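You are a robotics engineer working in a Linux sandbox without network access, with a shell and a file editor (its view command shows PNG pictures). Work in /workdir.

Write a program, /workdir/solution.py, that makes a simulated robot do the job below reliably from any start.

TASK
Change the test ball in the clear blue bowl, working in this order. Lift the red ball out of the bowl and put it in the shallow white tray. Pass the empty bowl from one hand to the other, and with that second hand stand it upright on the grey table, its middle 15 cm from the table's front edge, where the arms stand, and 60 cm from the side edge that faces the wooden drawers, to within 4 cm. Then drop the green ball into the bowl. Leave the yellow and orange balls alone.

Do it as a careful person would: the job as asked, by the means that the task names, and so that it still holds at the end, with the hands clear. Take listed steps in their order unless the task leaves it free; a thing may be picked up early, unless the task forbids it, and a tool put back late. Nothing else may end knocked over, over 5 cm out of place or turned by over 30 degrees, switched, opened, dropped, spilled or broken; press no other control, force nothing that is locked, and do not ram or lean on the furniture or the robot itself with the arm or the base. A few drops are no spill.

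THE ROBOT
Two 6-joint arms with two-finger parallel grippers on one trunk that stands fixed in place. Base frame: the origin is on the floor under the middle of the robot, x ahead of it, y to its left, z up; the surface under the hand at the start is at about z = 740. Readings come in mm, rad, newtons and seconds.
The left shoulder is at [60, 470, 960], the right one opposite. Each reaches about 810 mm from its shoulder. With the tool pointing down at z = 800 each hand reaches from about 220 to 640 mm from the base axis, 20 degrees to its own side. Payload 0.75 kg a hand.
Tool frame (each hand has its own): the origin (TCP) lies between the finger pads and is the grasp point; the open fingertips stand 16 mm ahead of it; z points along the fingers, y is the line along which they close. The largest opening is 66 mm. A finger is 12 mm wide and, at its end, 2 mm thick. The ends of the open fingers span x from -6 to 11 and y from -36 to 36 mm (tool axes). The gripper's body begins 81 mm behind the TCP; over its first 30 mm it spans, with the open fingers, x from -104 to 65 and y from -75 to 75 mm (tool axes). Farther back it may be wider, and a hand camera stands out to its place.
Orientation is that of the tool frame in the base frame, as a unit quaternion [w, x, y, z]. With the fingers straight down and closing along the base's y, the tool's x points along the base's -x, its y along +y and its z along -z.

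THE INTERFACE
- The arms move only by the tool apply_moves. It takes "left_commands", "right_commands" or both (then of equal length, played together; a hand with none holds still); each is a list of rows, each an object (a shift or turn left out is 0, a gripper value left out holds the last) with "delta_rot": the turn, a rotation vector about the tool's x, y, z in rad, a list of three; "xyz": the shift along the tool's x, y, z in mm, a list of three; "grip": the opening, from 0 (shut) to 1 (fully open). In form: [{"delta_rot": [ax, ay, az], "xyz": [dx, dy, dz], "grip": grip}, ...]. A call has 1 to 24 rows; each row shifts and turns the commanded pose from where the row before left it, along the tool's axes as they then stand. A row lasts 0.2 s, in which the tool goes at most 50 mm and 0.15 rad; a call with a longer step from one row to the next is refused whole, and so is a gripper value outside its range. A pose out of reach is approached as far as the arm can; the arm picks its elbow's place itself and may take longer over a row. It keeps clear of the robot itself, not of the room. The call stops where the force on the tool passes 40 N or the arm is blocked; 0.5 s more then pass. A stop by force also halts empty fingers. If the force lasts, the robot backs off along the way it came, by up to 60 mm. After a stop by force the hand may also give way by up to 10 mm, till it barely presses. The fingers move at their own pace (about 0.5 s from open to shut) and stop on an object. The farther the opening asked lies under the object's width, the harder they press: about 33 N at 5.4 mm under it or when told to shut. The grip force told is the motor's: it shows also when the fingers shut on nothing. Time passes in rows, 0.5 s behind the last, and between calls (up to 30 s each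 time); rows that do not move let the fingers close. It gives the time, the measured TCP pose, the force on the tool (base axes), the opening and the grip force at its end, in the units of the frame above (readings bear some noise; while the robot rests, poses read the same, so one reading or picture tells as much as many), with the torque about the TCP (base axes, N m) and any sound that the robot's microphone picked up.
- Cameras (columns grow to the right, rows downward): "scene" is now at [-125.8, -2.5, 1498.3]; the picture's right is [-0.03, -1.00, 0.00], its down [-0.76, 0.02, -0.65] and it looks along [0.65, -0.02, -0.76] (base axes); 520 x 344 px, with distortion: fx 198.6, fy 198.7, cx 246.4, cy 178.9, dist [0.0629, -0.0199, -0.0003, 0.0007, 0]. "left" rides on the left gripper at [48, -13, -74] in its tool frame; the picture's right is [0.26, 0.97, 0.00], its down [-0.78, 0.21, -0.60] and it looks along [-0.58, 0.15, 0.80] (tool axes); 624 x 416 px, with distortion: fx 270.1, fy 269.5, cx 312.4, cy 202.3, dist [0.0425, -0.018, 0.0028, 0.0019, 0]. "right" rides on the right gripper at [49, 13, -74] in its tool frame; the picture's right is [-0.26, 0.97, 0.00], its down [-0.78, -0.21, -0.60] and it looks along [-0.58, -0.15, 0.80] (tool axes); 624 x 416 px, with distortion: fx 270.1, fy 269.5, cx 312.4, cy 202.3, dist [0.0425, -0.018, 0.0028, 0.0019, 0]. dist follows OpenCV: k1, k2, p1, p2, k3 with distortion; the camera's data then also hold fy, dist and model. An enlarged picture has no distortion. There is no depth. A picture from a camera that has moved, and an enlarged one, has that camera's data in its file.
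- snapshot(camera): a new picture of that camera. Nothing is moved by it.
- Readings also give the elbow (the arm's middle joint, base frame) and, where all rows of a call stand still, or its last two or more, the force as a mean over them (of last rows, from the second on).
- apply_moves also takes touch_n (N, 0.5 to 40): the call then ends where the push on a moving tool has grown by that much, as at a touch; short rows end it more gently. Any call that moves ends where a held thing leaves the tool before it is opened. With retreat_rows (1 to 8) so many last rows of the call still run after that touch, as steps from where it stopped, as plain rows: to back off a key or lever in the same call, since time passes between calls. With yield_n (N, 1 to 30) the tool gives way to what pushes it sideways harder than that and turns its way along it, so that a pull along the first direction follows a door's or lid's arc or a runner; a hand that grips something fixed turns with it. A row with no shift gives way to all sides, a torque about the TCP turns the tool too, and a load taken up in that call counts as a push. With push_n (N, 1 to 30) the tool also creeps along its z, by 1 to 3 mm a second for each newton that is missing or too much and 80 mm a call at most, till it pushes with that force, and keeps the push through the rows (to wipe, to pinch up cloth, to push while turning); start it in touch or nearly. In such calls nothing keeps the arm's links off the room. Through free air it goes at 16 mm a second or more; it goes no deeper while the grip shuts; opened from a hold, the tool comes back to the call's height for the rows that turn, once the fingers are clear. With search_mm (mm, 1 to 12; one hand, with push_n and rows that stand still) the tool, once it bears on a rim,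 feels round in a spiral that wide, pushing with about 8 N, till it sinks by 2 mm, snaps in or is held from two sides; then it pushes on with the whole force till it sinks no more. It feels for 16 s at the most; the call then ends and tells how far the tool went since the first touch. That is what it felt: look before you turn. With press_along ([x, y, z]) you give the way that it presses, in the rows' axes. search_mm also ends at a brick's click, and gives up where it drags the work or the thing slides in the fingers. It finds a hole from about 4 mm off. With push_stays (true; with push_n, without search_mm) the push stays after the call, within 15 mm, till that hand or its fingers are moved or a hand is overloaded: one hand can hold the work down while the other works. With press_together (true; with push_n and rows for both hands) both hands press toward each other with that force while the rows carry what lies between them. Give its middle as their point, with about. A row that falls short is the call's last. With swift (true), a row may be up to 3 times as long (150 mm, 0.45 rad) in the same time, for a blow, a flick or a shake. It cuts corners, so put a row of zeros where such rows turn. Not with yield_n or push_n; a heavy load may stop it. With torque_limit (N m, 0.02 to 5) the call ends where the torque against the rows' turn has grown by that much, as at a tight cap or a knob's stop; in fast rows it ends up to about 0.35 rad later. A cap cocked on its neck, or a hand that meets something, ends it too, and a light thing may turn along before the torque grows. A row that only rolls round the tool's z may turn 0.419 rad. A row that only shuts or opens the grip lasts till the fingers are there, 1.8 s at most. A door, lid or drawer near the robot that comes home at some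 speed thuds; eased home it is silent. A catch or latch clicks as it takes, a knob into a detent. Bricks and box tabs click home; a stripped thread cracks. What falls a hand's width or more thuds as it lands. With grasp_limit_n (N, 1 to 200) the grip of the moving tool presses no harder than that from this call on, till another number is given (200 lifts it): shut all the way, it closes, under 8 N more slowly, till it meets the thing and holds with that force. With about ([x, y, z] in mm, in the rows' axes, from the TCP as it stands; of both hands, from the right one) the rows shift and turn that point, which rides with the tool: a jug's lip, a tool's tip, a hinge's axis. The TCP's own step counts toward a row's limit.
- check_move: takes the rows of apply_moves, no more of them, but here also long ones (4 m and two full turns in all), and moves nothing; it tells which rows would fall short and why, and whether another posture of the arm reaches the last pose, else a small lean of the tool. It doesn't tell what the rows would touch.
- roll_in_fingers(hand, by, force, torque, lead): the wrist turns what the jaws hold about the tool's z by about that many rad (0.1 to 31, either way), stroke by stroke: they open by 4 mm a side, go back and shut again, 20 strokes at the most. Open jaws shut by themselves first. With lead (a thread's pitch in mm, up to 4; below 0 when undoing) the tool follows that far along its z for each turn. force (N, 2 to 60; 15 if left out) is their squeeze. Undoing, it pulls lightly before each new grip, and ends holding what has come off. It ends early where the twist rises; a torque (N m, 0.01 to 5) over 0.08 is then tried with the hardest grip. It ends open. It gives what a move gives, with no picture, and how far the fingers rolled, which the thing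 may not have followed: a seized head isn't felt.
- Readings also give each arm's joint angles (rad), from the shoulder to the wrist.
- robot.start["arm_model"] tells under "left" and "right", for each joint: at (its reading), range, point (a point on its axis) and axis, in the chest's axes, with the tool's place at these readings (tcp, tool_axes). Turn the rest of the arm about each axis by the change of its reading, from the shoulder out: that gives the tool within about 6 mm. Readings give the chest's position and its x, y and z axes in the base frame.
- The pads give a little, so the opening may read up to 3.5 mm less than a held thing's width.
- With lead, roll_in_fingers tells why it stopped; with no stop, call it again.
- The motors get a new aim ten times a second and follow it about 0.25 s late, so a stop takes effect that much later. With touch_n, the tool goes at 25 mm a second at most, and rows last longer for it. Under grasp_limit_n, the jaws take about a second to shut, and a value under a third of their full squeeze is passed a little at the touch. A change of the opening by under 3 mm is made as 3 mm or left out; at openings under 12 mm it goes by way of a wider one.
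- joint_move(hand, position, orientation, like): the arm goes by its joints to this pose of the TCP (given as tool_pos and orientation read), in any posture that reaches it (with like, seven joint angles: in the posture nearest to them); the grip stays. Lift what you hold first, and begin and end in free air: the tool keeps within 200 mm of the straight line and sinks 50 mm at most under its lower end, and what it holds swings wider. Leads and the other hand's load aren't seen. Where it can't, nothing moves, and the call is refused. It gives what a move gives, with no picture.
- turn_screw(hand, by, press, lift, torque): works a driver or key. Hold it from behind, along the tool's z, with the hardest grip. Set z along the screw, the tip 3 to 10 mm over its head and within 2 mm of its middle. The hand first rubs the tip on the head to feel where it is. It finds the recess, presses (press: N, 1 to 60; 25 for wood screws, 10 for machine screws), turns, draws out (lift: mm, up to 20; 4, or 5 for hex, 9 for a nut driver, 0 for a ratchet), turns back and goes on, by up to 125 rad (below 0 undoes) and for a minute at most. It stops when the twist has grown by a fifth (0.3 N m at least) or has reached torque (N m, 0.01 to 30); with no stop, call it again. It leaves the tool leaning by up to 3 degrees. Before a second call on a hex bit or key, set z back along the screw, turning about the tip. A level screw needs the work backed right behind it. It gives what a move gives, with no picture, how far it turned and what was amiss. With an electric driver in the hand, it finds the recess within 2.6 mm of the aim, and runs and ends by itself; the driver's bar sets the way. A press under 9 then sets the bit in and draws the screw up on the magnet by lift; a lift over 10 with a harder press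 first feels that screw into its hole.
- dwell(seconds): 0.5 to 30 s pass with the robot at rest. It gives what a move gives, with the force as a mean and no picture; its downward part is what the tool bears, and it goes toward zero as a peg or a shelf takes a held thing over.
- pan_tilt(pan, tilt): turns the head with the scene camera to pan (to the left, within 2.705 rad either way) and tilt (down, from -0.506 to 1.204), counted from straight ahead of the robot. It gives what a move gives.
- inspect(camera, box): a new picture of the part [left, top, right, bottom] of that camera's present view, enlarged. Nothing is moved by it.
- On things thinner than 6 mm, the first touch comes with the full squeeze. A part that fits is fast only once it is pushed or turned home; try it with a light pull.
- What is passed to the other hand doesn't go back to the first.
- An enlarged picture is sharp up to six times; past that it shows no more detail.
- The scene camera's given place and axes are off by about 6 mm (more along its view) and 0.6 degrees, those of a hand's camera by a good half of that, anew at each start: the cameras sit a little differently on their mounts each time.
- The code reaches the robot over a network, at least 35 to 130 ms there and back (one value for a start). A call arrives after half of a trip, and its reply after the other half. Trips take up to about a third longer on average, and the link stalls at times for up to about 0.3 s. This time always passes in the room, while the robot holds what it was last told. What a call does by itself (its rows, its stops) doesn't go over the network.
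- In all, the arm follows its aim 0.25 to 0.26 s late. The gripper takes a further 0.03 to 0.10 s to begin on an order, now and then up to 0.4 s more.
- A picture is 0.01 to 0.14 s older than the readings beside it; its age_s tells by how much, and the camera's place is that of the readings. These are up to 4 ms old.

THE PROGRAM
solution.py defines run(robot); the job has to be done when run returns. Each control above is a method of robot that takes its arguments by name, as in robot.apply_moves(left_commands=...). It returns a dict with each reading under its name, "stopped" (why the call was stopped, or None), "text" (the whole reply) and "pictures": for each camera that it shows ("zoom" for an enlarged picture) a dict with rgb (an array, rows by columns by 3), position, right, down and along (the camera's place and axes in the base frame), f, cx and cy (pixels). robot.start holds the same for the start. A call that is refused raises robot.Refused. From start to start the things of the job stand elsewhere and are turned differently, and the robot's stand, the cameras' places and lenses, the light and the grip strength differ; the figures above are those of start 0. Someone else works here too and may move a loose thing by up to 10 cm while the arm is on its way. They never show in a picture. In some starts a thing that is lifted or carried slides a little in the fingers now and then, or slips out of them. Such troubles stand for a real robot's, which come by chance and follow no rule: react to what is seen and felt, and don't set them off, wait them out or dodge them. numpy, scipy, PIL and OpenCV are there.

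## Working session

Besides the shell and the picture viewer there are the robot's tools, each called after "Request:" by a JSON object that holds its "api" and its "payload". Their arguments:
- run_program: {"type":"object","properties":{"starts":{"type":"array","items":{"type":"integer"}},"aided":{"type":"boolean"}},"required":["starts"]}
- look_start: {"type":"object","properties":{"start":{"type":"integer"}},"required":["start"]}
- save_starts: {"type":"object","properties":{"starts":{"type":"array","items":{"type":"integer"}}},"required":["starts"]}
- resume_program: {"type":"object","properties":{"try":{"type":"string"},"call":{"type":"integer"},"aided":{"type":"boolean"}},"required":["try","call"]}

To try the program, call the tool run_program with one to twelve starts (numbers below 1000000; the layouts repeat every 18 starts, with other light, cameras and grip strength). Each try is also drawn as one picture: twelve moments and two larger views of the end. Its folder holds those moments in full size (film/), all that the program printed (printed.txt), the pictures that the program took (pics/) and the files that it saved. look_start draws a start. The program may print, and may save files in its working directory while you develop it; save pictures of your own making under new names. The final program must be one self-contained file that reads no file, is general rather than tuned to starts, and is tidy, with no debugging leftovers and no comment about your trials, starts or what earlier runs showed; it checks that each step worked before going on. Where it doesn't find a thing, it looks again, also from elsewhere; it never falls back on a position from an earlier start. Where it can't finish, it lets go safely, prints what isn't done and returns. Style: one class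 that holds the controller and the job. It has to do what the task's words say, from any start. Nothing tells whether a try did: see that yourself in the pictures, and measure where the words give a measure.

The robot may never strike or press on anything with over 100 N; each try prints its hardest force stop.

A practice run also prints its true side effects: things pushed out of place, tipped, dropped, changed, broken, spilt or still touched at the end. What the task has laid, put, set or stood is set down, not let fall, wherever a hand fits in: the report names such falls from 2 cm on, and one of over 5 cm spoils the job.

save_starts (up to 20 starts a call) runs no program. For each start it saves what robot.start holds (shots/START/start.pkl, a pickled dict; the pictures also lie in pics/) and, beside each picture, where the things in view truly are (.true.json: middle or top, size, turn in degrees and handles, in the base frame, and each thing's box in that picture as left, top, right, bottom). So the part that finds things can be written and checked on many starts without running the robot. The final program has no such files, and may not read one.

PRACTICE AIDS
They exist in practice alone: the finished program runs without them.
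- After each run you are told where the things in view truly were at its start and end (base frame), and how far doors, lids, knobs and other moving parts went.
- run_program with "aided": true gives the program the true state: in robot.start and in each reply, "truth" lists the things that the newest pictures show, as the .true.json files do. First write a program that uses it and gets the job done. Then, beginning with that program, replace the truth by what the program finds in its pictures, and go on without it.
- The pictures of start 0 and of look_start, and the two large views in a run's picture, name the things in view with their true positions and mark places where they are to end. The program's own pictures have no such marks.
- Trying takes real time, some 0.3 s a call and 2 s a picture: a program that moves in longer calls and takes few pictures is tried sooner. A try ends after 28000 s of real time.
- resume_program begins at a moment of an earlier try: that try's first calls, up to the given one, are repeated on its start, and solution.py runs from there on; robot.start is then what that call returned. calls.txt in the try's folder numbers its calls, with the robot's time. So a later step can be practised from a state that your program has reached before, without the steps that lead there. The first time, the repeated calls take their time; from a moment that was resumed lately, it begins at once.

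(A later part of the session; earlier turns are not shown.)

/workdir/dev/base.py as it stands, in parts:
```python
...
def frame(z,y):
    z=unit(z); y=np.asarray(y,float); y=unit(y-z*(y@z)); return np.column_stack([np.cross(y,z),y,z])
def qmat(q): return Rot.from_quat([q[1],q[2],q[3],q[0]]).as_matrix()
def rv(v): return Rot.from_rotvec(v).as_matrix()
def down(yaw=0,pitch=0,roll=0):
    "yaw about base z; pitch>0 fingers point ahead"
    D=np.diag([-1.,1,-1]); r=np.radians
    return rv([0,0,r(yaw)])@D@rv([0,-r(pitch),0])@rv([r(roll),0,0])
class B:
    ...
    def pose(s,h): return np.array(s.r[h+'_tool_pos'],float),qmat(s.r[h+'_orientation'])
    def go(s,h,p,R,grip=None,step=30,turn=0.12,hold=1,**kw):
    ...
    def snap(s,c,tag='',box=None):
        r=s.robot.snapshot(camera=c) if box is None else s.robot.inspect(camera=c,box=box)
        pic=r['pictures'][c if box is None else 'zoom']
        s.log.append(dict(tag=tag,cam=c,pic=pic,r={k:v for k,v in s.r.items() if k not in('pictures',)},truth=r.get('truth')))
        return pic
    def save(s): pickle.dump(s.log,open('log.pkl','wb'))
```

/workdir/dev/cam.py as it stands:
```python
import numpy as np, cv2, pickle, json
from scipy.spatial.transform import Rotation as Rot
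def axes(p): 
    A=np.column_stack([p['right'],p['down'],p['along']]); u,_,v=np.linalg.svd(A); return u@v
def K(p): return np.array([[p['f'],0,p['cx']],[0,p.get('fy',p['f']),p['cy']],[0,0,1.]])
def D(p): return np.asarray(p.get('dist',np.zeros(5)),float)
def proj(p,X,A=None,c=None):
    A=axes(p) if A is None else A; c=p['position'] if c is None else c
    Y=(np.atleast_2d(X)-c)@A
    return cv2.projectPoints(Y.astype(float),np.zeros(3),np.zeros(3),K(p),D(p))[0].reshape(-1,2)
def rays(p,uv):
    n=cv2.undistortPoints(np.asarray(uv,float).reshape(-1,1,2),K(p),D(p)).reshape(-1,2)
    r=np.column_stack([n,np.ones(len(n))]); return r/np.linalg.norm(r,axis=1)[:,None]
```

View /tmp/a.png

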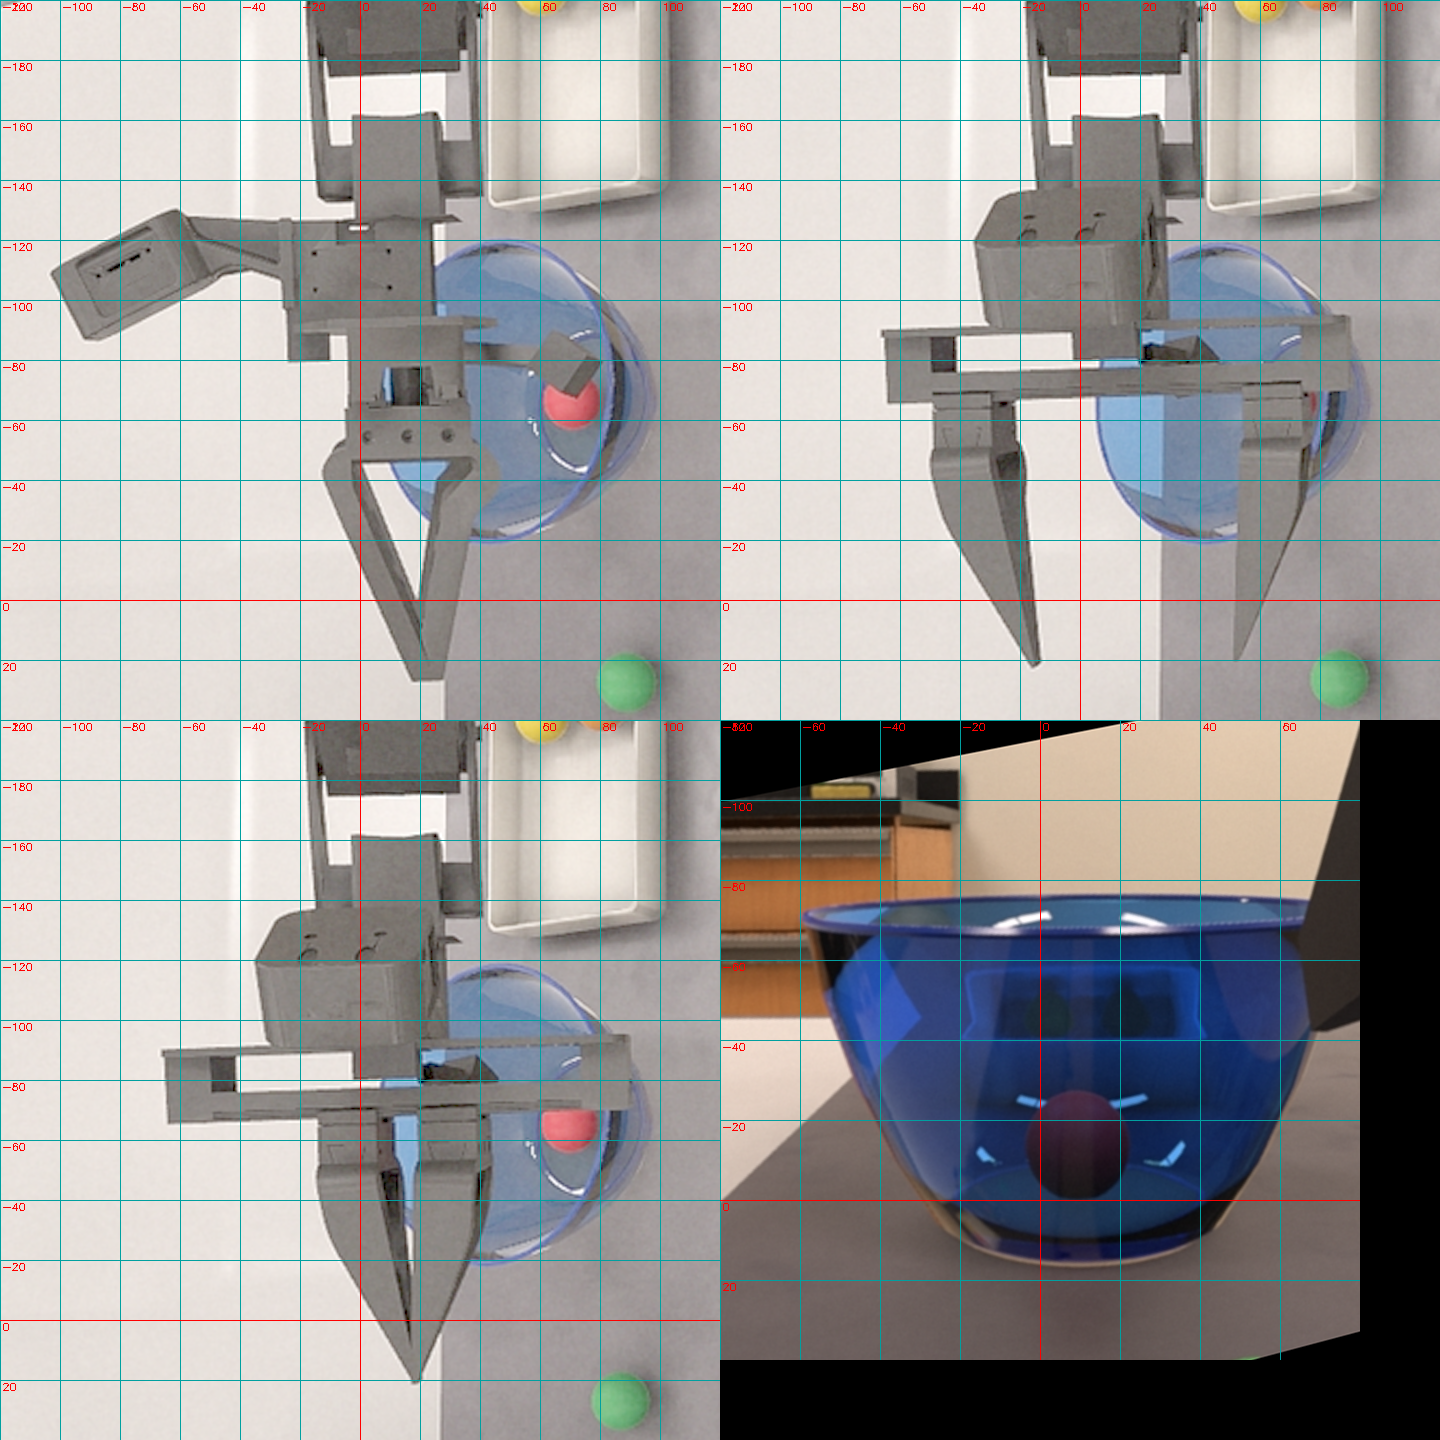

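```bash
cd /workdir; cat > dev/t3.py <<'E'
import sys; sys.path.insert(0,'dev')
from cam import *
from base import qmat
from PIL import Image
for s in (0,1,2,3,14):
    d=pickle.load(open(f'shots/{s}/start.pkl','rb'))
    for h in('left','right'):
        p=d['pictures'][h]; R=qmat(d[h+'_orientation']); P=np.array(d[h+'_tool_pos'])
        print(s,h,((p['position']-P)@R).round(1),(p['along']@R).round(3),(p['right']@R).round(3),p['f'],p['cx'],p['cy'],p['dist'])
ims=[]
for s in (0,1,3,8,14,17):
    d=pickle.load(open(f'shots/{s}/start.pkl','rb'))
    for h in('left','right'):
        p=d['pictures'][h]; R=qmat(d[h+'_orientation']); P=np.array(d[h+'_tool_pos'])
        im=(255*(p['rgb']/255.)**0.6).astype(np.uint8)
        im=cv2.resize(im[90:250,150:480],None,fx=2.4,fy=2.4,interpolation=cv2.INTER_CUBIC)
        for X in([0,0,0],[6,33,16],[-6,33,16],[6,-33,16],[-6,-33,16]):
            u=(proj(p,P+R@np.array(X,float))[0]-[150,90]+.5)*2.4-.5
            cv2.drawMarker(im,tuple(np.round(u).astype(int).tolist()),(255,0,0),0,8)
        ims.append(im)
Image.fromarray(np.vstack([np.hstack(ims[i:i+2]) for i in range(0,8,2)])).save('/tmp/a.png')
E
python3 dev/t3.py
```

```text
0 left [ 49.4 -13.6 -73.4] [-0.578  0.154  0.801] [ 0.256  0.967 -0.001] 270.1 312.4 202.3 [ 0.0425 -0.018   0.0028  0.0019  0.    ]
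0 right [ 47.9  12.7 -73.9] [-0.578 -0.153  0.802] [-0.257  0.966 -0.001] 270.1 312.4 202.3 [ 0.0425 -0.018   0.0028  0.0019  0.    ]
1 left [ 49.4 -12.8 -73.5] [-0.574  0.154  0.804] [ 0.256  0.967 -0.002] 270.1 312.4 202.3 [ 0.0425 -0.018   0.0028  0.0019  0.    ]
1 right [ 48.   12.6 -74.3] [-0.574 -0.153  0.804] [-0.257  0.966  0.001] 270.1 312.4 202.3 [ 0.0425 -0.018   0.0028  0.0019  0.    ]
2 left [ 47.4 -12.8 -73.2] [-0.576  0.155  0.803] [ 0.256  0.967 -0.002] 270.1 312.4 202.3 [ 0.0425 -0.018   0.0028  0.0019  0.    ]
2 right [ 48.9  12.9 -74. ] [-0.577 -0.153  0.803] [-0.256  0.967 -0.   ] 270.1 312.4 202.3 [ 0.0425 -0.018   0.0028  0.0019  0.    ]
3 left [ 48.4 -12.5 -73.7] [-0.577  0.152  0.802] [ 0.255  0.967 -0.   ] 270.1 312.4 202.3 [ 0.0425 -0.018   0.0028  0.0019  0.    ]
3 right [ 49.4  12.7 -74.2] [-0.577 -0.154  0.802] [-0.257  0.967  0.001] 270.1 312.4 202.3 [ 0.0425 -0.018   0.0028  0.0019  0.    ]
14 left [ 47.6 -13.5 -73.6] [-0.577  0.154  0.802] [ 0.257  0.966 -0.   ] 270.1 312.4 202.3 [ 0.0425 -0.018   0.0028  0.0019  0.    ]
14 right [ 48.5  13.4 -74. ] [-0.577 -0.151  0.803] [-0.256  0.967 -0.002] 270.1 312.4 202.3 [ 0.0425 -0.018   0.0028  0.0019  0.    ]
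```

View /tmp/a.png

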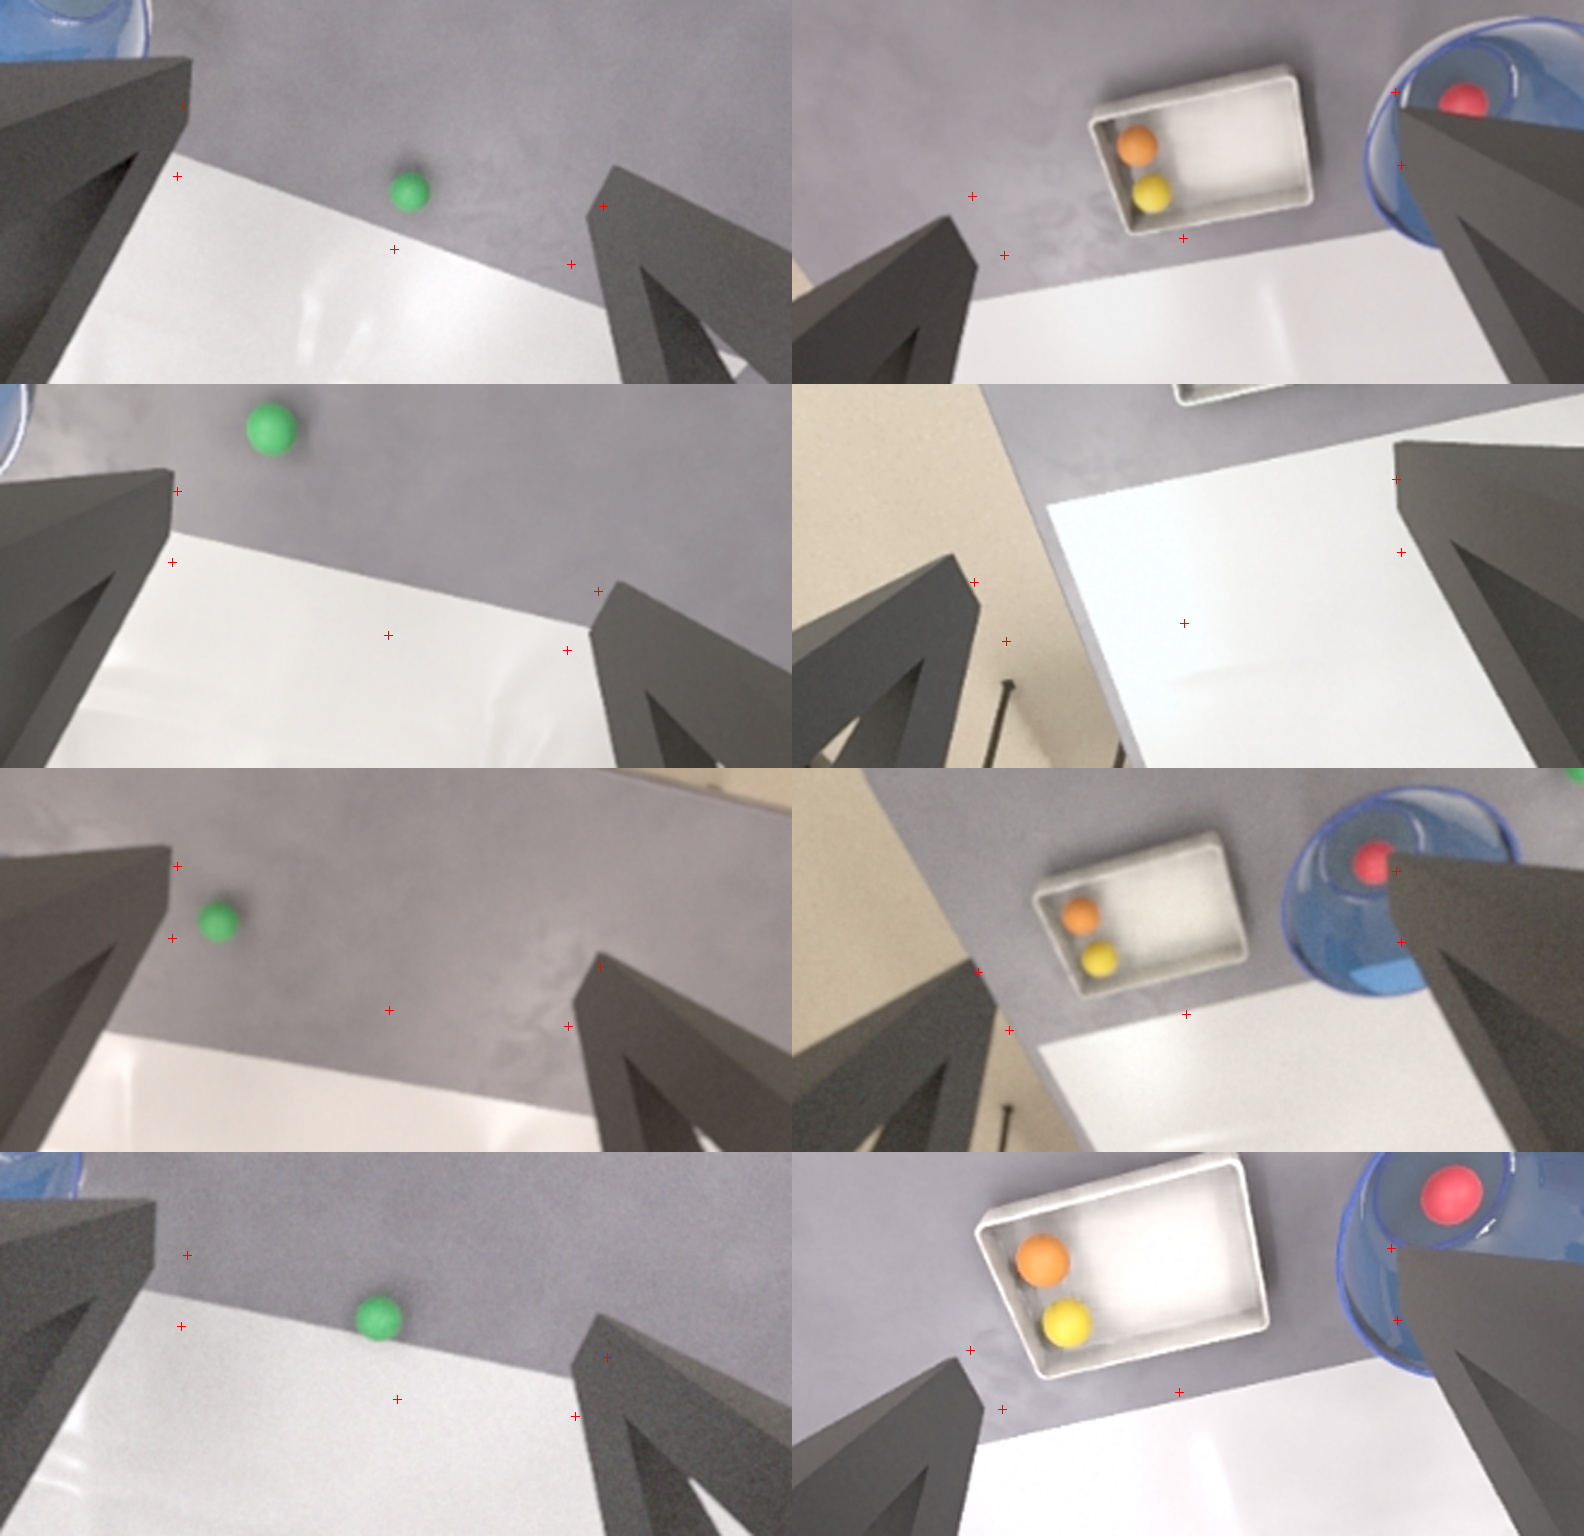

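```bash
cd /workdir; cat > dev/t4.py <<'E'
import sys; sys.path.insert(0,'dev')
from cam import *
from base import qmat,rv
from PIL import Image
from scipy.optimize import least_squares
from scipy.ndimage import map_coordinates, gaussian_filter
data=[]
for s in range(18):
    d=pickle.load(open(f'shots/{s}/start.pkl','rb'))
    for h in('left','right'):
        p=d['pictures'][h]; R=qmat(d[h+'_orientation']); P=np.array(d[h+'_tool_pos'])
        g=gaussian_filter(np.log(p['rgb'].max(2)+12.),0.8)
        data.append(dict(s=s,h=h,p=p,c=(p['position']-P)@R,A=R.T@axes(p),g=g,w=d[h+'_grip_width']))
def outline(m,s):
    x1,x2,y1,ax,ay,bx,by,t=m
    return np.array([[x1+ax*30,s*(y1+t+ay*30),-14],[x1,s*(y1+t),16],[x1,s*y1,16],[x2,s*y1,16],[x2-bx*30,s*(y1+by*30),-14]])
def samples(m,dl,e):
    U=[];N=[]
    A=e['A']@rv(dl[3:]) if len(dl)>3 else e['A']
    for s in(-1,1):
        o=outline(m,s)
        for i,n in((0,16),(2,8),(3,16)):
            t=np.linspace(0.08,0.92,n)[:,None]
            X=o[i]+(o[i+1]-o[i])*t; u=proj(e['p'],X,A,e['c']+dl[:3]); d=u[-1]-u[0]; d/=np.linalg.norm(d)
            U.append(u); N.append(np.tile(-s*np.array([d[1],-d[0]]),(n,1)))
    return np.vstack(U),np.vstack(N)
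def at(g,u): return map_coordinates(g,[u[...,1],u[...,0]],order=1,mode='nearest')
m=np.array([8.5,-2,33.5,0.3,0.4,0.4,0.06,2.])
for e in data:
    best=(-9,None)
    for dz in (-6,-3,0,3,6):
      for dx in np.arange(-11,11.1,1):
        for dy in np.arange(-9,9.1,1):
            pass
    U0,N=samples(m,np.zeros(3),e)
    J=np.stack([samples(m,v,e)[0]-U0 for v in np.eye(3)],-1)
    G=np.stack(np.meshgrid(np.arange(-11,11.1,1),np.arange(-9,9.1,1),np.arange(-10,10.1,2),indexing='ij'),-1).reshape(-1,3)
    U=U0+np.einsum('pij,gj->gpi',J,G)
    sc=np.clip(at(e['g'],U+4*N)-at(e['g'],U-4*N),-.5,.5).mean(1)
    e['dl']=np.r_[G[sc.argmax()],0,0,0]; e['sc']=sc.max()
print([round(e['sc'],2) for e in data])
for it,rng in enumerate((8,6,4,3,3)):
    for e in data:
        U,N=samples(m,e['dl'],e); t=np.arange(-rng,rng+.01,.25)
        P=U[:,None]+t[None,:,None]*N[:,None]
        E=np.exp(e['g'])
        gr=at(E,P+.7*N[:,None])-at(E,P-.7*N[:,None]); k=gr.argmax(1)
        e['E']=P[np.arange(len(U)),k]; e['N']=N
    def f(x):
        r=[]
        for i,e in enumerate(data):
            dl=x[8+6*i:14+6*i]; U,_=samples(x[:8],dl,e)
            r+= [((U-e['E'])*e['N']).sum(1)/0.5, dl[:3]/3.5, dl[3:]/0.005]
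        r.append([(x[7]-2)/0.2,(x[6]-0.06)/0.02,(x[3]-0.3)/0.03])
        return np.concatenate(r)
    n=len(data); S=np.zeros((n*86+3,8+6*n),bool); S[:,:8]=1
    for i in range(n): S[86*i:86*i+86,8+6*i:14+6*i]=1
    sol=least_squares(f,np.r_[m,np.concatenate([e['dl'] for e in data])],jac_sparsity=S,loss='soft_l1',x_scale='jac',max_nfev=25)
    m=sol.x[:8]
    for i,e in enumerate(data): e['dl']=sol.x[8+6*i:14+6*i]
    print(m.round(3),np.median(np.abs(sol.fun))*.5)
DL=np.array([e['dl'] for e in data]); print(DL.mean(0).round(3),DL.std(0).round(3)); print(DL[:,:3].round(1).tolist())
print([round(float(np.median(np.abs(sol.fun[86*i:86*i+80]))*.5),2) for i in range(36)])
E
time python3 dev/t4.py
```

```text
[np.float64(0.47), np.float64(0.43), np.float64(0.45), np.float64(0.43), np.float64(0.43), np.float64(0.45), np.float64(0.46), np.float64(0.45), np.float64(0.43), np.float64(0.41), np.float64(0.45), np.float64(0.41), np.float64(0.4), np.float64(0.42), np.float64(0.46), np.float64(0.42), np.float64(0.44), np.float64(0.42), np.float64(0.45), np.float64(0.42), np.float64(0.45), np.float64(0.45), np.float64(0.47), np.float64(0.45), np.float64(0.46), np.float64(0.43), np.float64(0.45), np.float64(0.44), np.float64(0.46), np.float64(0.42), np.float64(0.43), np.float64(0.45), np.float64(0.44), np.float64(0.46), np.float64(0.45), np.float64(0.46)]
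[ 8.802 -0.815 33.075  0.197  0.437  0.359  0.101  2.041] 0.12724343108960978
[ 9.12  -0.815 33.032  0.205  0.414  0.35   0.094  2.164] 0.123702607905272
[ 9.193 -0.741 33.014  0.205  0.415  0.349  0.094  2.155] 0.06860294937593102
[ 9.246 -0.689 33.01   0.205  0.413  0.35   0.094  2.197] 0.0443423003329234
[ 9.263 -0.674 33.009  0.204  0.417  0.35   0.095  2.194] 0.03854577528451729
[-0.097  0.124  0.31  -0.     0.001 -0.001] [2.640e+00 1.985e+00 3.285e+00 3.000e-03 3.000e-03 4.000e-03]
[[-2.2, 0.0, -4.1], [2.3, 1.5, 6.0], [-0.8, -0.4, 3.1], [-2.2, 0.6, 1.1], [1.1, 2.2, 0.9], [-2.1, -0.8, 3.7], [1.4, 0.6, -1.0], [1.9, 0.8, -2.5], [1.3, -1.3, -5.7], [2.6, 1.7, -1.7], [1.0, 0.3, -1.7], [-0.7, -5.5, 3.0], [-3.9, 4.3, 3.0], [0.2, 2.5, 1.7], [0.1, 3.2, -0.3], [1.3, 0.2, 2.8], [-3.2, 3.9, -0.6], [1.6, 0.3, 3.6], [-2.0, -3.3, 0.7], [-3.0, 0.2, 1.7], [4.2, -3.6, -3.5], [0.4, -0.5, 0.4], [-2.0, -0.0, -1.1], [2.1, -0.8, -4.6], [-0.7, -0.1, 3.2], [3.5, -2.5, 4.2], [-1.0, 2.0, -0.8], [-3.6, 0.4, 2.3], [0.9, -0.2, -2.8], [-6.2, 0.8, 5.8], [1.1, -2.4, -2.4], [2.0, 0.1, -6.7], [-4.6, -1.7, 7.2], [7.1, -0.1, -2.0], [-0.1, 0.8, -2.6], [-1.3, 1.3, 0.8]]
[0.02, 0.13, 0.04, 0.01, 0.03, 0.03, 0.19, 0.04, 0.06, 0.22, 0.02, 0.06, 0.03, 0.02, 0.02, 0.22, 0.04, 0.03, 0.04, 0.02, 0.02, 0.01, 0.03, 0.12, 0.02, 0.1, 0.03, 0.05, 0.04, 0.01, 0.01, 0.15, 0.03, 0.03, 0.03, 0.02]
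real	0m18.908s
user	0m18.817s
sys	0m0.252s
```

Request:
{"api": "save_starts", "payload": {"starts": [18,19,20,21,22,23,24,25,26,27,28,29,30,31,32,33,34,35,36,37]}}

```text
shots/18: start.pkl, pics/000_scene.true.json, pics/000_right.true.json, pics/000_left.true.json
shots/19: start.pkl, pics/000_scene.true.json, pics/000_right.true.json, pics/000_left.true.json
shots/20: start.pkl, pics/000_scene.true.json, pics/000_right.true.json, pics/000_left.true.json
shots/21: start.pkl, pics/000_scene.true.json, pics/000_right.true.json, pics/000_left.true.json
shots/22: start.pkl, pics/000_scene.true.json, pics/000_right.true.json, pics/000_left.true.json
shots/23: start.pkl, pics/000_scene.true.json, pics/000_right.true.json, pics/000_left.true.json
shots/24: start.pkl, pics/000_scene.true.json, pics/000_right.true.json, pics/000_left.true.json
shots/25: start.pkl, pics/000_scene.true.json, pics/000_right.true.json, pics/000_left.true.json
shots/26: start.pkl, pics/000_scene.true.json, pics/000_right.true.json, pics/000_left.true.json
shots/27: start.pkl, pics/000_scene.true.json, pics/000_right.true.json, pics/000_left.true.json
shots/28: start.pkl, pics/000_scene.true.json, pics/000_right.true.json, pics/000_left.true.json
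shots/29: start.pkl, pics/000_scene.true.json, pics/000_right.true.json, pics/000_left.true.json
shots/30: start.pkl, pics/000_scene.true.json, pics/000_right.true.json, pics/000_left.true.json
shots/31: start.pkl, pics/000_scene.true.json, pics/000_right.true.json, pics/000_left.true.json
shots/32: start.pkl, pics/000_scene.true.json, pics/000_right.true.json, pics/000_left.true.json
shots/33: start.pkl, pics/000_scene.true.json, pics/000_right.true.json, pics/000_left.true.json
shots/34: start.pkl, pics/000_scene.true.json, pics/000_right.true.json, pics/000_left.true.json
shots/35: start.pkl, pics/000_scene.true.json, pics/000_right.true.json, pics/000_left.true.json
shots/36: start.pkl, pics/000_scene.true.json, pics/000_right.true.json, pics/000_left.true.json
shots/37: start.pkl, pics/000_scene.true.json, pics/000_right.true.json, pics/000_left.true.json
```

```bash
cd /workdir; cat > dev/t5.py <<'E'
import sys; sys.path.insert(0,'dev')
from cam import *
from PIL import Image
from collections import defaultdict
st=defaultdict(list); crops=[]
for s in range(38):
    d=pickle.load(open(f'shots/{s}/start.pkl','rb'))
    for c in('scene','left','right'):
        p=d['pictures'][c]; hsv=cv2.cvtColor(p['rgb'].astype(np.float32)/255,cv2.COLOR_RGB2HSV)
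        T=json.load(open(f'shots/{s}/pics/000_{c}.true.json'))['things']
        TS=json.load(open(f'shots/{s}/pics/000_scene.true.json'))['things']
        bowl=[t for t in TS if t['name']=='bowl'][0]['centre']
        for t in T:
            if 'box' not in t: continue
            l,tp,r,b=t['box']
            if t['name']=='ball':
                x,y,z=t['centre']; n='green' if z<755 else 'red' if abs(y-bowl[1])<5 else 'yellow' if x>bowl[0] else 'orange'
                if l<2 or tp<2 or r>p['rgb'].shape[1]-2: continue
                u,v=(l+r)//2,(tp+b)//2; st[c=='scene',n].append(hsv[v,u])
            if t['name']=='bowl' and c=='right' and r-l>60 and b-tp>50:
                crops.append(cv2.resize(p['rgb'][max(tp-5,0):b+5,max(l-5,0):r+5],(200,170),interpolation=cv2.INTER_CUBIC))
for k,v in sorted(st.items()):
    v=np.array(v); v=v[v[:,1]>.3]; h=(v[:,0]+60)%360-60
    print(k,len(v),'h',np.percentile(h,[0,5,50,95,100]).round(),'s',np.percentile(v[:,1],[0,5,50]).round(2),'v',np.percentile(v[:,2],[0,5,50,100]).round(2))
crops=crops[:32]; crops+=[crops[0]*0]*(32-len(crops))
Image.fromarray(np.vstack([np.hstack(crops[i:i+8]) for i in range(0,32,8)])).save('/tmp/a.png')
E
python3 dev/t5.py
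```

```text
(False, 'green') 58 h [124. 127. 131. 136. 137.] s [0.55 0.57 0.6 ] v [0.35 0.51 0.63 0.84]
(False, 'orange') 43 h [23. 23. 25. 28. 30.] s [0.63 0.67 0.76] v [0.75 0.82 0.93 1.  ]
(False, 'red') 64 h [-6. -6. -3. -2. 12.] s [0.47 0.68 0.73] v [0.24 0.63 0.85 1.  ]
(False, 'yellow') 42 h [42. 45. 48. 55. 60.] s [0.61 0.68 0.77] v [0.71 0.82 0.93 1.  ]
(True, 'green') 38 h [126. 127. 132. 137. 138.] s [0.54 0.55 0.59] v [0.29 0.46 0.58 0.79]
(True, 'orange') 38 h [22. 22. 24. 26. 27.] s [0.64 0.68 0.74] v [0.52 0.7  0.87 1.  ]
(True, 'red') 38 h [-8. -7. -4. -2. -2.] s [0.67 0.68 0.72] v [0.4  0.6  0.79 1.  ]
(True, 'yellow') 38 h [43. 43. 46. 51. 52.] s [0.63 0.67 0.73] v [0.46 0.74 0.89 1.  ]
```

View /tmp/a.png

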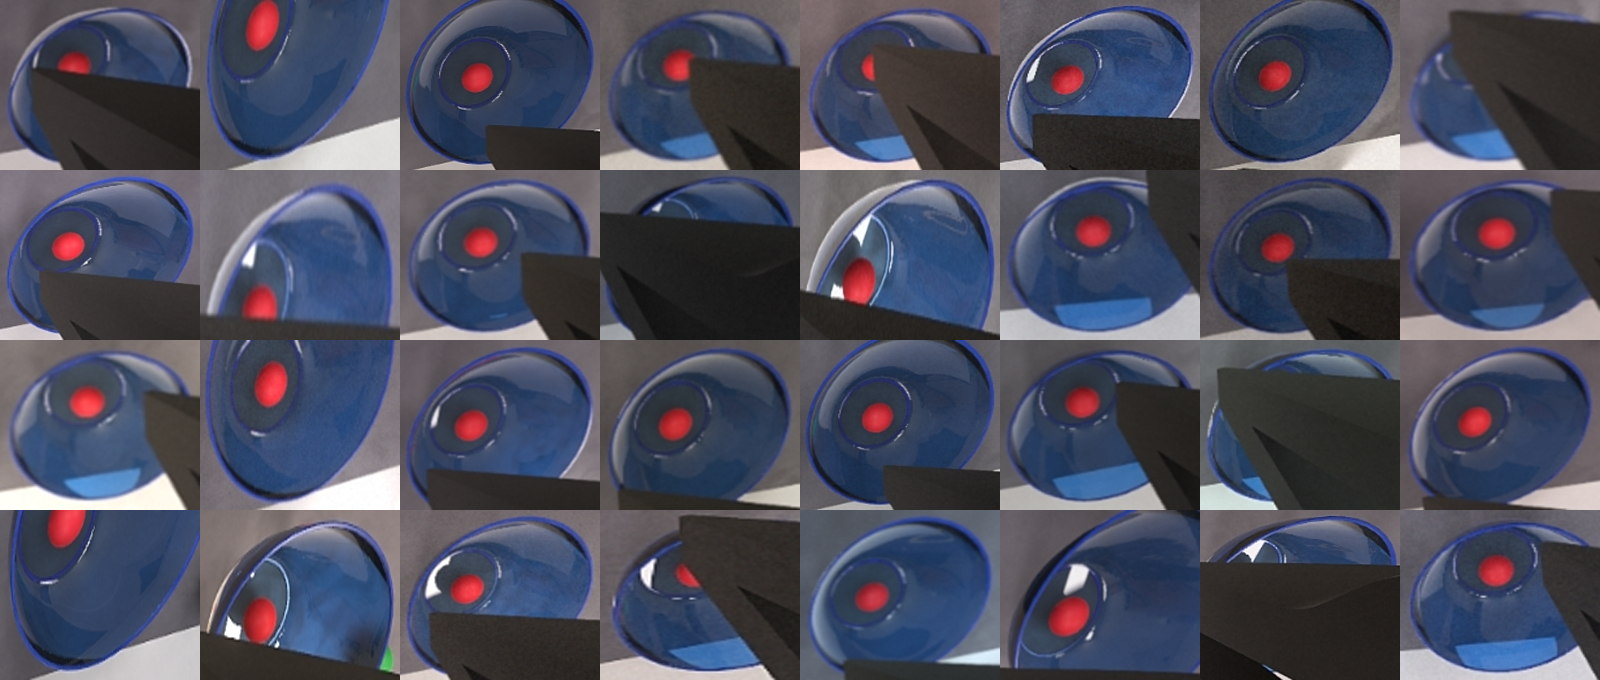

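```bash
cd /workdir; cat > dev/e4.py <<'E'
def rim(c,az,pitch,hand,tilt=17,depth=12):
    o=np.array([np.cos(np.radians(az)),np.sin(np.radians(az)),0]); up=np.array([0,0,1.])
    t=np.radians(tilt); z=-(up*np.cos(t)+o*np.sin(t)); y=(o*np.cos(t)-up*np.sin(t))*(1 if hand=='left' else -1)
    R=frame(z,y)@rv([0,-np.radians(pitch),0])
    return np.asarray(c)+o*64.5+z*depth-R[:,0]*3,R
def run(robot):
    b=B(robot)
    def tr(tag):
        r=robot.snapshot(camera='scene')
        t=[t for t in r['truth'] if t['name']=='bowl'][0]; print('   TRUE',tag,t['centre'],t['tilt'],t['foot_top_z'],'w',b.r['left_grip_width'],b.r['right_grip_width'],b.r['left_grasp_force'],b.r['right_grasp_force'])
    def settle(h,p,R,n=2):
        for i in range(n):
            q,Q=b.pose(h); c,C=b.cmd[h]; b.go(h,c+p-q,R@Q.T@C,hold=2)
    T={}
    for t in robot.start['truth']: T.setdefault(t['name'],[]).append(t)
    bx,by,_=T['bowl'][0]['centre']
    b.r=robot.pan_tilt(pan=-0.1,tilt=0.95)
    b.go('left',[390,340,1060],down(-20)); b.go('right',[390,-340,1060],down(20))
    f=b.snap('scene','park')
    c=np.array([bx,by,817.])
    def sz(tag,c):
        v=c-[0,0,20]-f['position']; u=f['cx']+f['f']*(v@f['right'])/(v@f['along']); w=f['cy']+f['f']*(v@f['down'])/(v@f['along']); k=f['f']*0.16
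        b.snap('scene',tag,box=[int(u-1.5*k),int(w-k),int(u+1.5*k),int(w+k)])
    sz('bowl',c)
    p,R=rim(c,-105,15,'right')
    b.go('right',p-R[:,2]*130,R,grip=0.6); b.snap('right','pre130')
    b.go('right',p-R[:,2]*55,R); b.snap('right','pre55')
    b.go('right',p,R); settle('right',p,R,1); b.snap('right','at'); tr('at')
    b.go('right',*b.cmd['right'],grip=0,hold=4); tr('closed')
    b.go('right',p+[0,0,55],R,step=10); tr('lift'); b.snap('right','held')
    c=np.array([390,0,817+45.]); p,R=rim(c,-90,15,'right')
    b.go('right',p,R,step=15); settle('right',p,R,1); tr('ho'); b.snap('right','held'); sz('held',c)
    p2,R2=rim(c,90,-15,'left')
    b.go('left',p2-R2[:,2]*130,R2,grip=0.6); b.snap('left','pre130')
    b.go('left',p2-R2[:,2]*55,R2); b.snap('left','pre55')
    b.go('left',p2,R2,step=10); settle('left',p2,R2,1); b.snap('left','at'); tr('at'); sz('both',c)
    b.go('left',*b.cmd['left'],grip=0,hold=4); tr('closed'); print(b.r['text'])
    b.go('right',*b.cmd['right'],grip=0.5,hold=4); tr('opened')
    b.go('right',p-R[:,2]*90,R,step=15); b.snap('right','after'); b.go('right',[390,-340,1060],down(20)); tr('away'); b.snap('left','held')
    g=np.array(T['table front strip'][0]['top'])+[10,-10,77]
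    p2,R2=rim(g,90,-15,'left')
    b.go('left',p2+[0,0,45],R2,step=15); tr('over'); sz('over',g+[0,0,45])
    for dz in (20,10,0,-5,-10,-15): b.go('left',p2+[0,0,dz],R2,step=5,hold=2); tr(dz)
    b.go('left',*b.cmd['left'],grip=0.5,hold=4); tr('opened')
    b.go('left',p2-R2[:,2]*90,R2,step=15); tr('end')
    b.save()
E
cat dev/base.py dev/e4.py > solution.py
```

```text
(no output)
```

Request:
{"api": "run_program", "payload": {"starts": [1,14], "aided": true}}

```text
start 1: the program ran to its end; ended at 52 s after 60 calls; force stops 0; side effects: none; picture: runs/007_start1/film.png
truly, at the start (base frame, mm): ball middle [410.0, -148.0, 757.0], turned -90.0 degrees; ball tray middle [410.0, -308.0, 752.0], turned -90.0 degrees; bowl middle [410.0, -148.0, 778.0], turned -90.0 degrees; table front strip top [370.0, 118.0, 740.0], turned -90.0 degrees; ball middle [422.0, 15.0, 753.0], turned -9.0 degrees; ball middle [392.0, -348.0, 757.0], turned -90.0 degrees; ball middle [428.0, -348.0, 757.0], turned -90.0 degrees
truly, at the end (base frame, mm): ball middle [368.0, 116.0, 757.0], turned -161.0 degrees; ball tray middle [410.0, -308.0, 752.0], turned -90.0 degrees; bowl middle [382.0, 98.0, 778.0], turned -77.0 degrees; table front strip top [370.0, 118.0, 740.0], turned -90.0 degrees; ball middle [422.0, 15.0, 753.0], turned -9.0 degrees; ball middle [392.0, -348.0, 757.0], turned -90.0 degrees; ball middle [428.0, -348.0, 757.0], turned -90.0 degrees; plastic table sheet middle [725.0, 50.0, 741.0], its own corners [[509.0, 562.0, 740.0], [506.0, -480.0, 740.0], [954.0, -479.0, 740.0], [955.0, 387.0, 740.0]], 100% lying open
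 0.0, 1.0]]
head pan, tilt: [-0.101, 0.948]
right to [391. -58. 850.] err [ 1.5 -2.9  0.4] [-0.6 -0.2 -0. ] F [-5.3, -6.9, 2.2] w 32.9 q [0.899, 0.503, 0.0, 1.627, -0.045, 0.621, 0.963]
   TRUE opened [384.0, -4.0, 821.0] 3 [779.0, 864.0] w 1.9 32.9 30.0 0.0
right to [370. -87. 934.] err [  2.    1.1 -12.7] [-1.3  0.5  0.2] F [10.0, 12.4, -3.2] w 32.9 q [0.904, 0.307, 0.0, 1.674, -0.051, 0.791, 0.967]
right to [ 390. -340. 1060.] err [ 2.   3.  -9.8] [-0.5  1.5 -0.1] F [0.9, 0.8, -8.6] w 32.9 q [0.379, 0.012, 0.0, 1.59, 0.003, 1.567, 0.031]
   TRUE away [384.0, -4.0, 820.0] 3 [778.0, 862.0] w 1.9 32.9 30.2 0.0
left to [383. 169. 850.] err [-2.1 -0.2 -9.8] [ 0.7  1.4 -0.1] F [14.9, -10.3, -5.3] w 1.9 q [0.581, 0.522, 0.0, 1.637, 0.438, 1.117, 0.323]
   TRUE over [374.0, 104.0, 813.0] 2 [773.0, 854.0] w 1.9 32.9 30.1 0.0
left to [383. 169. 825.] err [ 1.1 -2.4  7.3] [-0.5 -0.5 -0.1] F [2.2, -2.2, 5.1] w 1.9 q [0.579, 0.527, 0.0, 1.658, 0.454, 1.059, 0.291]
   TRUE 20 [378.0, 102.0, 806.0] 4 [762.0, 850.0] w 1.9 32.9 30.4 0.1
left to [383. 169. 815.] err [ 1.4 -2.3  7. ] [-0.4 -0.4 -0.1] F [0.3, -0.3, 4.4] w 1.9 q [0.579, 0.55, 0.0, 1.66, 0.459, 1.04, 0.279]
   TRUE 10 [378.0, 102.0, 796.0] 4 [752.0, 839.0] w 1.9 32.9 29.9 0.1
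left to [383. 169. 805.] err [ 1.9 -2.5  7.1] [-0.5 -0.5 -0.1] F [3.1, -1.5, 5.1] w 1.9 q [0.579, 0.569, 0.0, 1.663, 0.466, 1.016, 0.267]
   TRUE 0 [379.0, 102.0, 786.0] 4 [742.0, 830.0] w 1.9 32.9 29.9 0.0
left to [383. 169. 800.] err [ 1.9 -2.5  7.5] [-0.5 -0.5 -0.1] F [3.9, -1.6, 4.6] w 1.9 q [0.579, 0.578, 0.0, 1.665, 0.468, 1.007, 0.26]
   TRUE -5 [379.0, 102.0, 782.0] 4 [738.0, 825.0] w 1.9 32.9 30.1 0.1
left to [383. 169. 795.] err [ 2.7 -3.2 10.9] [-0.9 -0.7 -0.1] F [1.8, 1.3, 10.0] w 1.9 q [0.579, 0.581, 0.0, 1.667, 0.475, 1.0, 0.251]
   TRUE -10 [379.0, 101.0, 781.0] 4 [736.0, 825.0] w 1.9 32.9 29.7 0.0
left to [383. 169. 790.] err [ 3.3 -4.6 15.2] [-1.3 -0.8  0.1] F [-0.3, 2.2, 13.8] w 1.9 q [0.578, 0.585, 0.0, 1.667, 0.483, 0.991, 0.244]
   TRUE -15 [380.0, 99.0, 781.0] 5 [735.0, 827.0] w 1.9 32.9 29.9 0.0
left to [383. 169. 790.] err [ 3.4 -4.7 15.3] [-1.4 -0.8 -0. ] F [-2.5, 1.4, -0.3] w 32.9 q [0.578, 0.585, 0.0, 1.667, 0.483, 0.991, 0.244]
   TRUE opened [382.0, 94.0, 778.0] 0 [740.0, 817.0] w 32.9 32.9 0.2 0.1
left to [406. 194. 888.] err [ -6.2   0.3 -12.8] [-0.   1.6 -0.2] F [-2.9, 0.8, -8.4] w 32.9 q [0.504, 0.473, 0.0, 1.592, 0.421, 1.232, 0.293]
   TRUE end [382.0, 98.0, 778.0] 0 [740.0, 817.0] w 32.9 32.9 0.1 0.0

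start 14: the program ran to its end; ended at 53 s after 60 calls; force stops 0; side effects: none; picture: runs/007_start14/film.png
truly, at the start (base frame, mm): ball middle [460.0, -195.0, 757.0], turned -90.0 degrees; ball tray middle [460.0, -355.0, 752.0], turned -90.0 degrees; bowl middle [460.0, -195.0, 778.0], turned -90.0 degrees; table front strip top [420.0, 168.0, 740.0], turned -90.0 degrees; ball middle [492.0, 0.0, 753.0], turned -17.0 degrees; ball middle [442.0, -395.0, 757.0], turned -90.0 degrees; ball middle [478.0, -395.0, 757.0], turned -90.0 degrees
truly, at the end (base frame, mm): ball middle [447.0, 130.0, 757.0], turned 171.0 degrees; ball tray middle [460.0, -355.0, 752.0], turned -90.0 degrees; bowl middle [434.0, 151.0, 778.0], turned -76.0 degrees; ball middle [492.0, 0.0, 753.0], turned -17.0 degrees; ball middle [442.0, -395.0, 757.0], turned -90.0 degrees; ball middle [478.0, -395.0, 757.0], turned -90.0 degrees; plastic table sheet middle [775.0, 100.0, 741.0], its own corners [[559.0, 612.0, 740.0], [556.0, -430.0, 740.0], [1004.0, -429.0, 740.0], [1005.0, 437.0, 740.0]], 100% lying open
 1.0]]
head pan, tilt: [-0.098, 0.951]
right to [392. -58. 850.] err [ 2.4 -2.9  1.3] [-0.6 -0.3 -0.1] F [3.2, 2.5, 1.0] w 32.8 q [0.897, 0.506, 0.0, 1.618, -0.051, 0.627, 0.97]
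   TRUE opened [390.0, -2.0, 820.0] 1 [780.0, 860.0] w 2.0 32.8 33.4 0.0
right to [370. -87. 934.] err [  2.5  -1.3 -11. ] [-0.8  0.4 -0.2] F [10.8, 11.9, -3.7] w 32.8 q [0.899, 0.298, 0.0, 1.684, -0.044, 0.784, 0.965]
right to [ 390. -340. 1060.] err [ 0.7  1.8 -9.9] [-0.1  1.3 -0.1] F [0.3, 0.2, -8.5] w 32.8 q [0.375, 0.003, 0.0, 1.602, 0.005, 1.56, 0.026]
   TRUE away [390.0, -2.0, 819.0] 1 [780.0, 859.0] w 2.0 32.8 32.9 0.1
left to [433. 219. 850.] err [ -3.   -2.8 -12.1] [-0.2  1.8  0.3] F [16.4, -8.0, -6.7] w 2.0 q [0.431, 0.583, 0.0, 1.539, 0.421, 1.203, 0.211]
   TRUE over [429.0, 155.0, 811.0] 3 [769.0, 853.0] w 2.0 32.8 32.3 0.0
left to [433. 219. 825.] err [ 0.3 -2.9  6.4] [-0.9 -0.1  0. ] F [0.0, -0.7, 4.1] w 2.0 q [0.429, 0.585, 0.0, 1.559, 0.426, 1.155, 0.183]
   TRUE 20 [432.0, 154.0, 805.0] 1 [765.0, 845.0] w 2.0 32.8 33.3 0.0
left to [433. 219. 815.] err [ 0.8 -3.1  6.3] [-1.  -0.2  0.1] F [2.9, -1.4, 5.6] w 2.0 q [0.429, 0.604, 0.0, 1.564, 0.429, 1.131, 0.173]
   TRUE 10 [433.0, 154.0, 795.0] 1 [755.0, 835.0] w 2.0 32.8 32.5 0.1
left to [433. 219. 805.] err [ 1.  -3.2  6.8] [-0.9 -0.1  0. ] F [2.2, -1.6, 4.9] w 2.0 q [0.429, 0.623, 0.0, 1.566, 0.435, 1.114, 0.162]
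   TRUE 0 [433.0, 154.0, 786.0] 1 [746.0, 826.0] w 2.0 32.8 32.4 0.1
left to [433. 219. 800.] err [ 1.  -3.6  6.5] [-0.9 -0.2  0.1] F [2.7, -1.4, 5.3] w 2.0 q [0.429, 0.632, 0.0, 1.569, 0.438, 1.1, 0.155]
   TRUE -5 [433.0, 154.0, 780.0] 1 [740.0, 820.0] w 2.0 32.8 32.9 0.2
left to [433. 219. 795.] err [ 1.7 -3.7  9.4] [-1.2 -0.3  0. ] F [5.5, -1.0, 9.3] w 2.0 q [0.429, 0.637, 0.0, 1.571, 0.443, 1.093, 0.148]
   TRUE -10 [433.0, 153.0, 779.0] 1 [738.0, 820.0] w 2.0 32.8 33.3 0.2
left to [433. 219. 790.] err [ 2.3 -4.6 14. ] [-1.6 -0.7  0.1] F [-0.8, 1.9, 14.4] w 2.0 q [0.429, 0.637, 0.0, 1.571, 0.449, 1.086, 0.143]
   TRUE -15 [434.0, 152.0, 779.0] 2 [738.0, 821.0] w 2.0 32.8 32.8 0.1
left to [433. 219. 790.] err [ 2.3 -4.8 14.1] [-1.7 -0.5  0.1] F [-3.3, 1.4, 0.1] w 33.0 q [0.429, 0.637, 0.0, 1.571, 0.45, 1.087, 0.143]
   TRUE opened [434.0, 151.0, 778.0] 0 [740.0, 817.0] w 33.0 32.8 0.0 0.1
left to [456. 244. 888.] err [ -5.6  -0.6 -14.9] [-0.5  2.3 -0.1] F [-1.8, -0.3, -8.3] w 33.0 q [0.358, 0.557, 0.0, 1.456, 0.396, 1.339, 0.187]
   TRUE end [434.0, 151.0, 778.0] 0 [740.0, 817.0] w 33.0 32.8 0.0 0.1
```

```bash
cd /workdir; grep -E "TRUE|STOP" runs/007_start1/printed.txt | head -7; python3 - <<'E'
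import pickle,numpy as np,cv2
from PIL import Image
L=pickle.load(open('/workdir/runs/007_start1/log.pkl','rb'))
ims=[]
for e in L:
    if e['tag'] in('park','bowl','pre130','pre55','at','held','both','over'):
        im=cv2.resize(e['pic']['rgb'],(396,264),interpolation=cv2.INTER_AREA); cv2.putText(im,e['cam']+' '+e['tag'],(3,255),0,.5,(255,255,0)); ims.append(im)
ims+=[ims[0]*0]*(-len(ims)%4)
Image.fromarray(np.vstack([np.hstack(ims[i:i+4]) for i in range(0,len(ims),4)])).save('/tmp/a.png')
E
```

```text
   TRUE at [410.0, -148.0, 778.0] 0 [740.0, 817.0] w 65.9 40.0 0.0 0.0
   TRUE closed [410.0, -145.0, 779.0] 0 [739.0, 818.0] w 65.9 1.9 0.1 30.0
   TRUE lift [405.0, -152.0, 819.0] 3 [776.0, 862.0] w 65.9 1.9 0.1 29.8
   TRUE ho [388.0, 0.0, 822.0] 2 [781.0, 863.0] w 65.9 1.9 0.1 29.7
   TRUE at [388.0, 1.0, 821.0] 2 [780.0, 862.0] w 40.0 1.9 0.0 29.5
   TRUE closed [389.0, -1.0, 821.0] 2 [780.0, 862.0] w 2.2 1.9 29.9 29.7
   TRUE opened [384.0, -4.0, 821.0] 3 [779.0, 864.0] w 1.9 32.9 30.0 0.0
```

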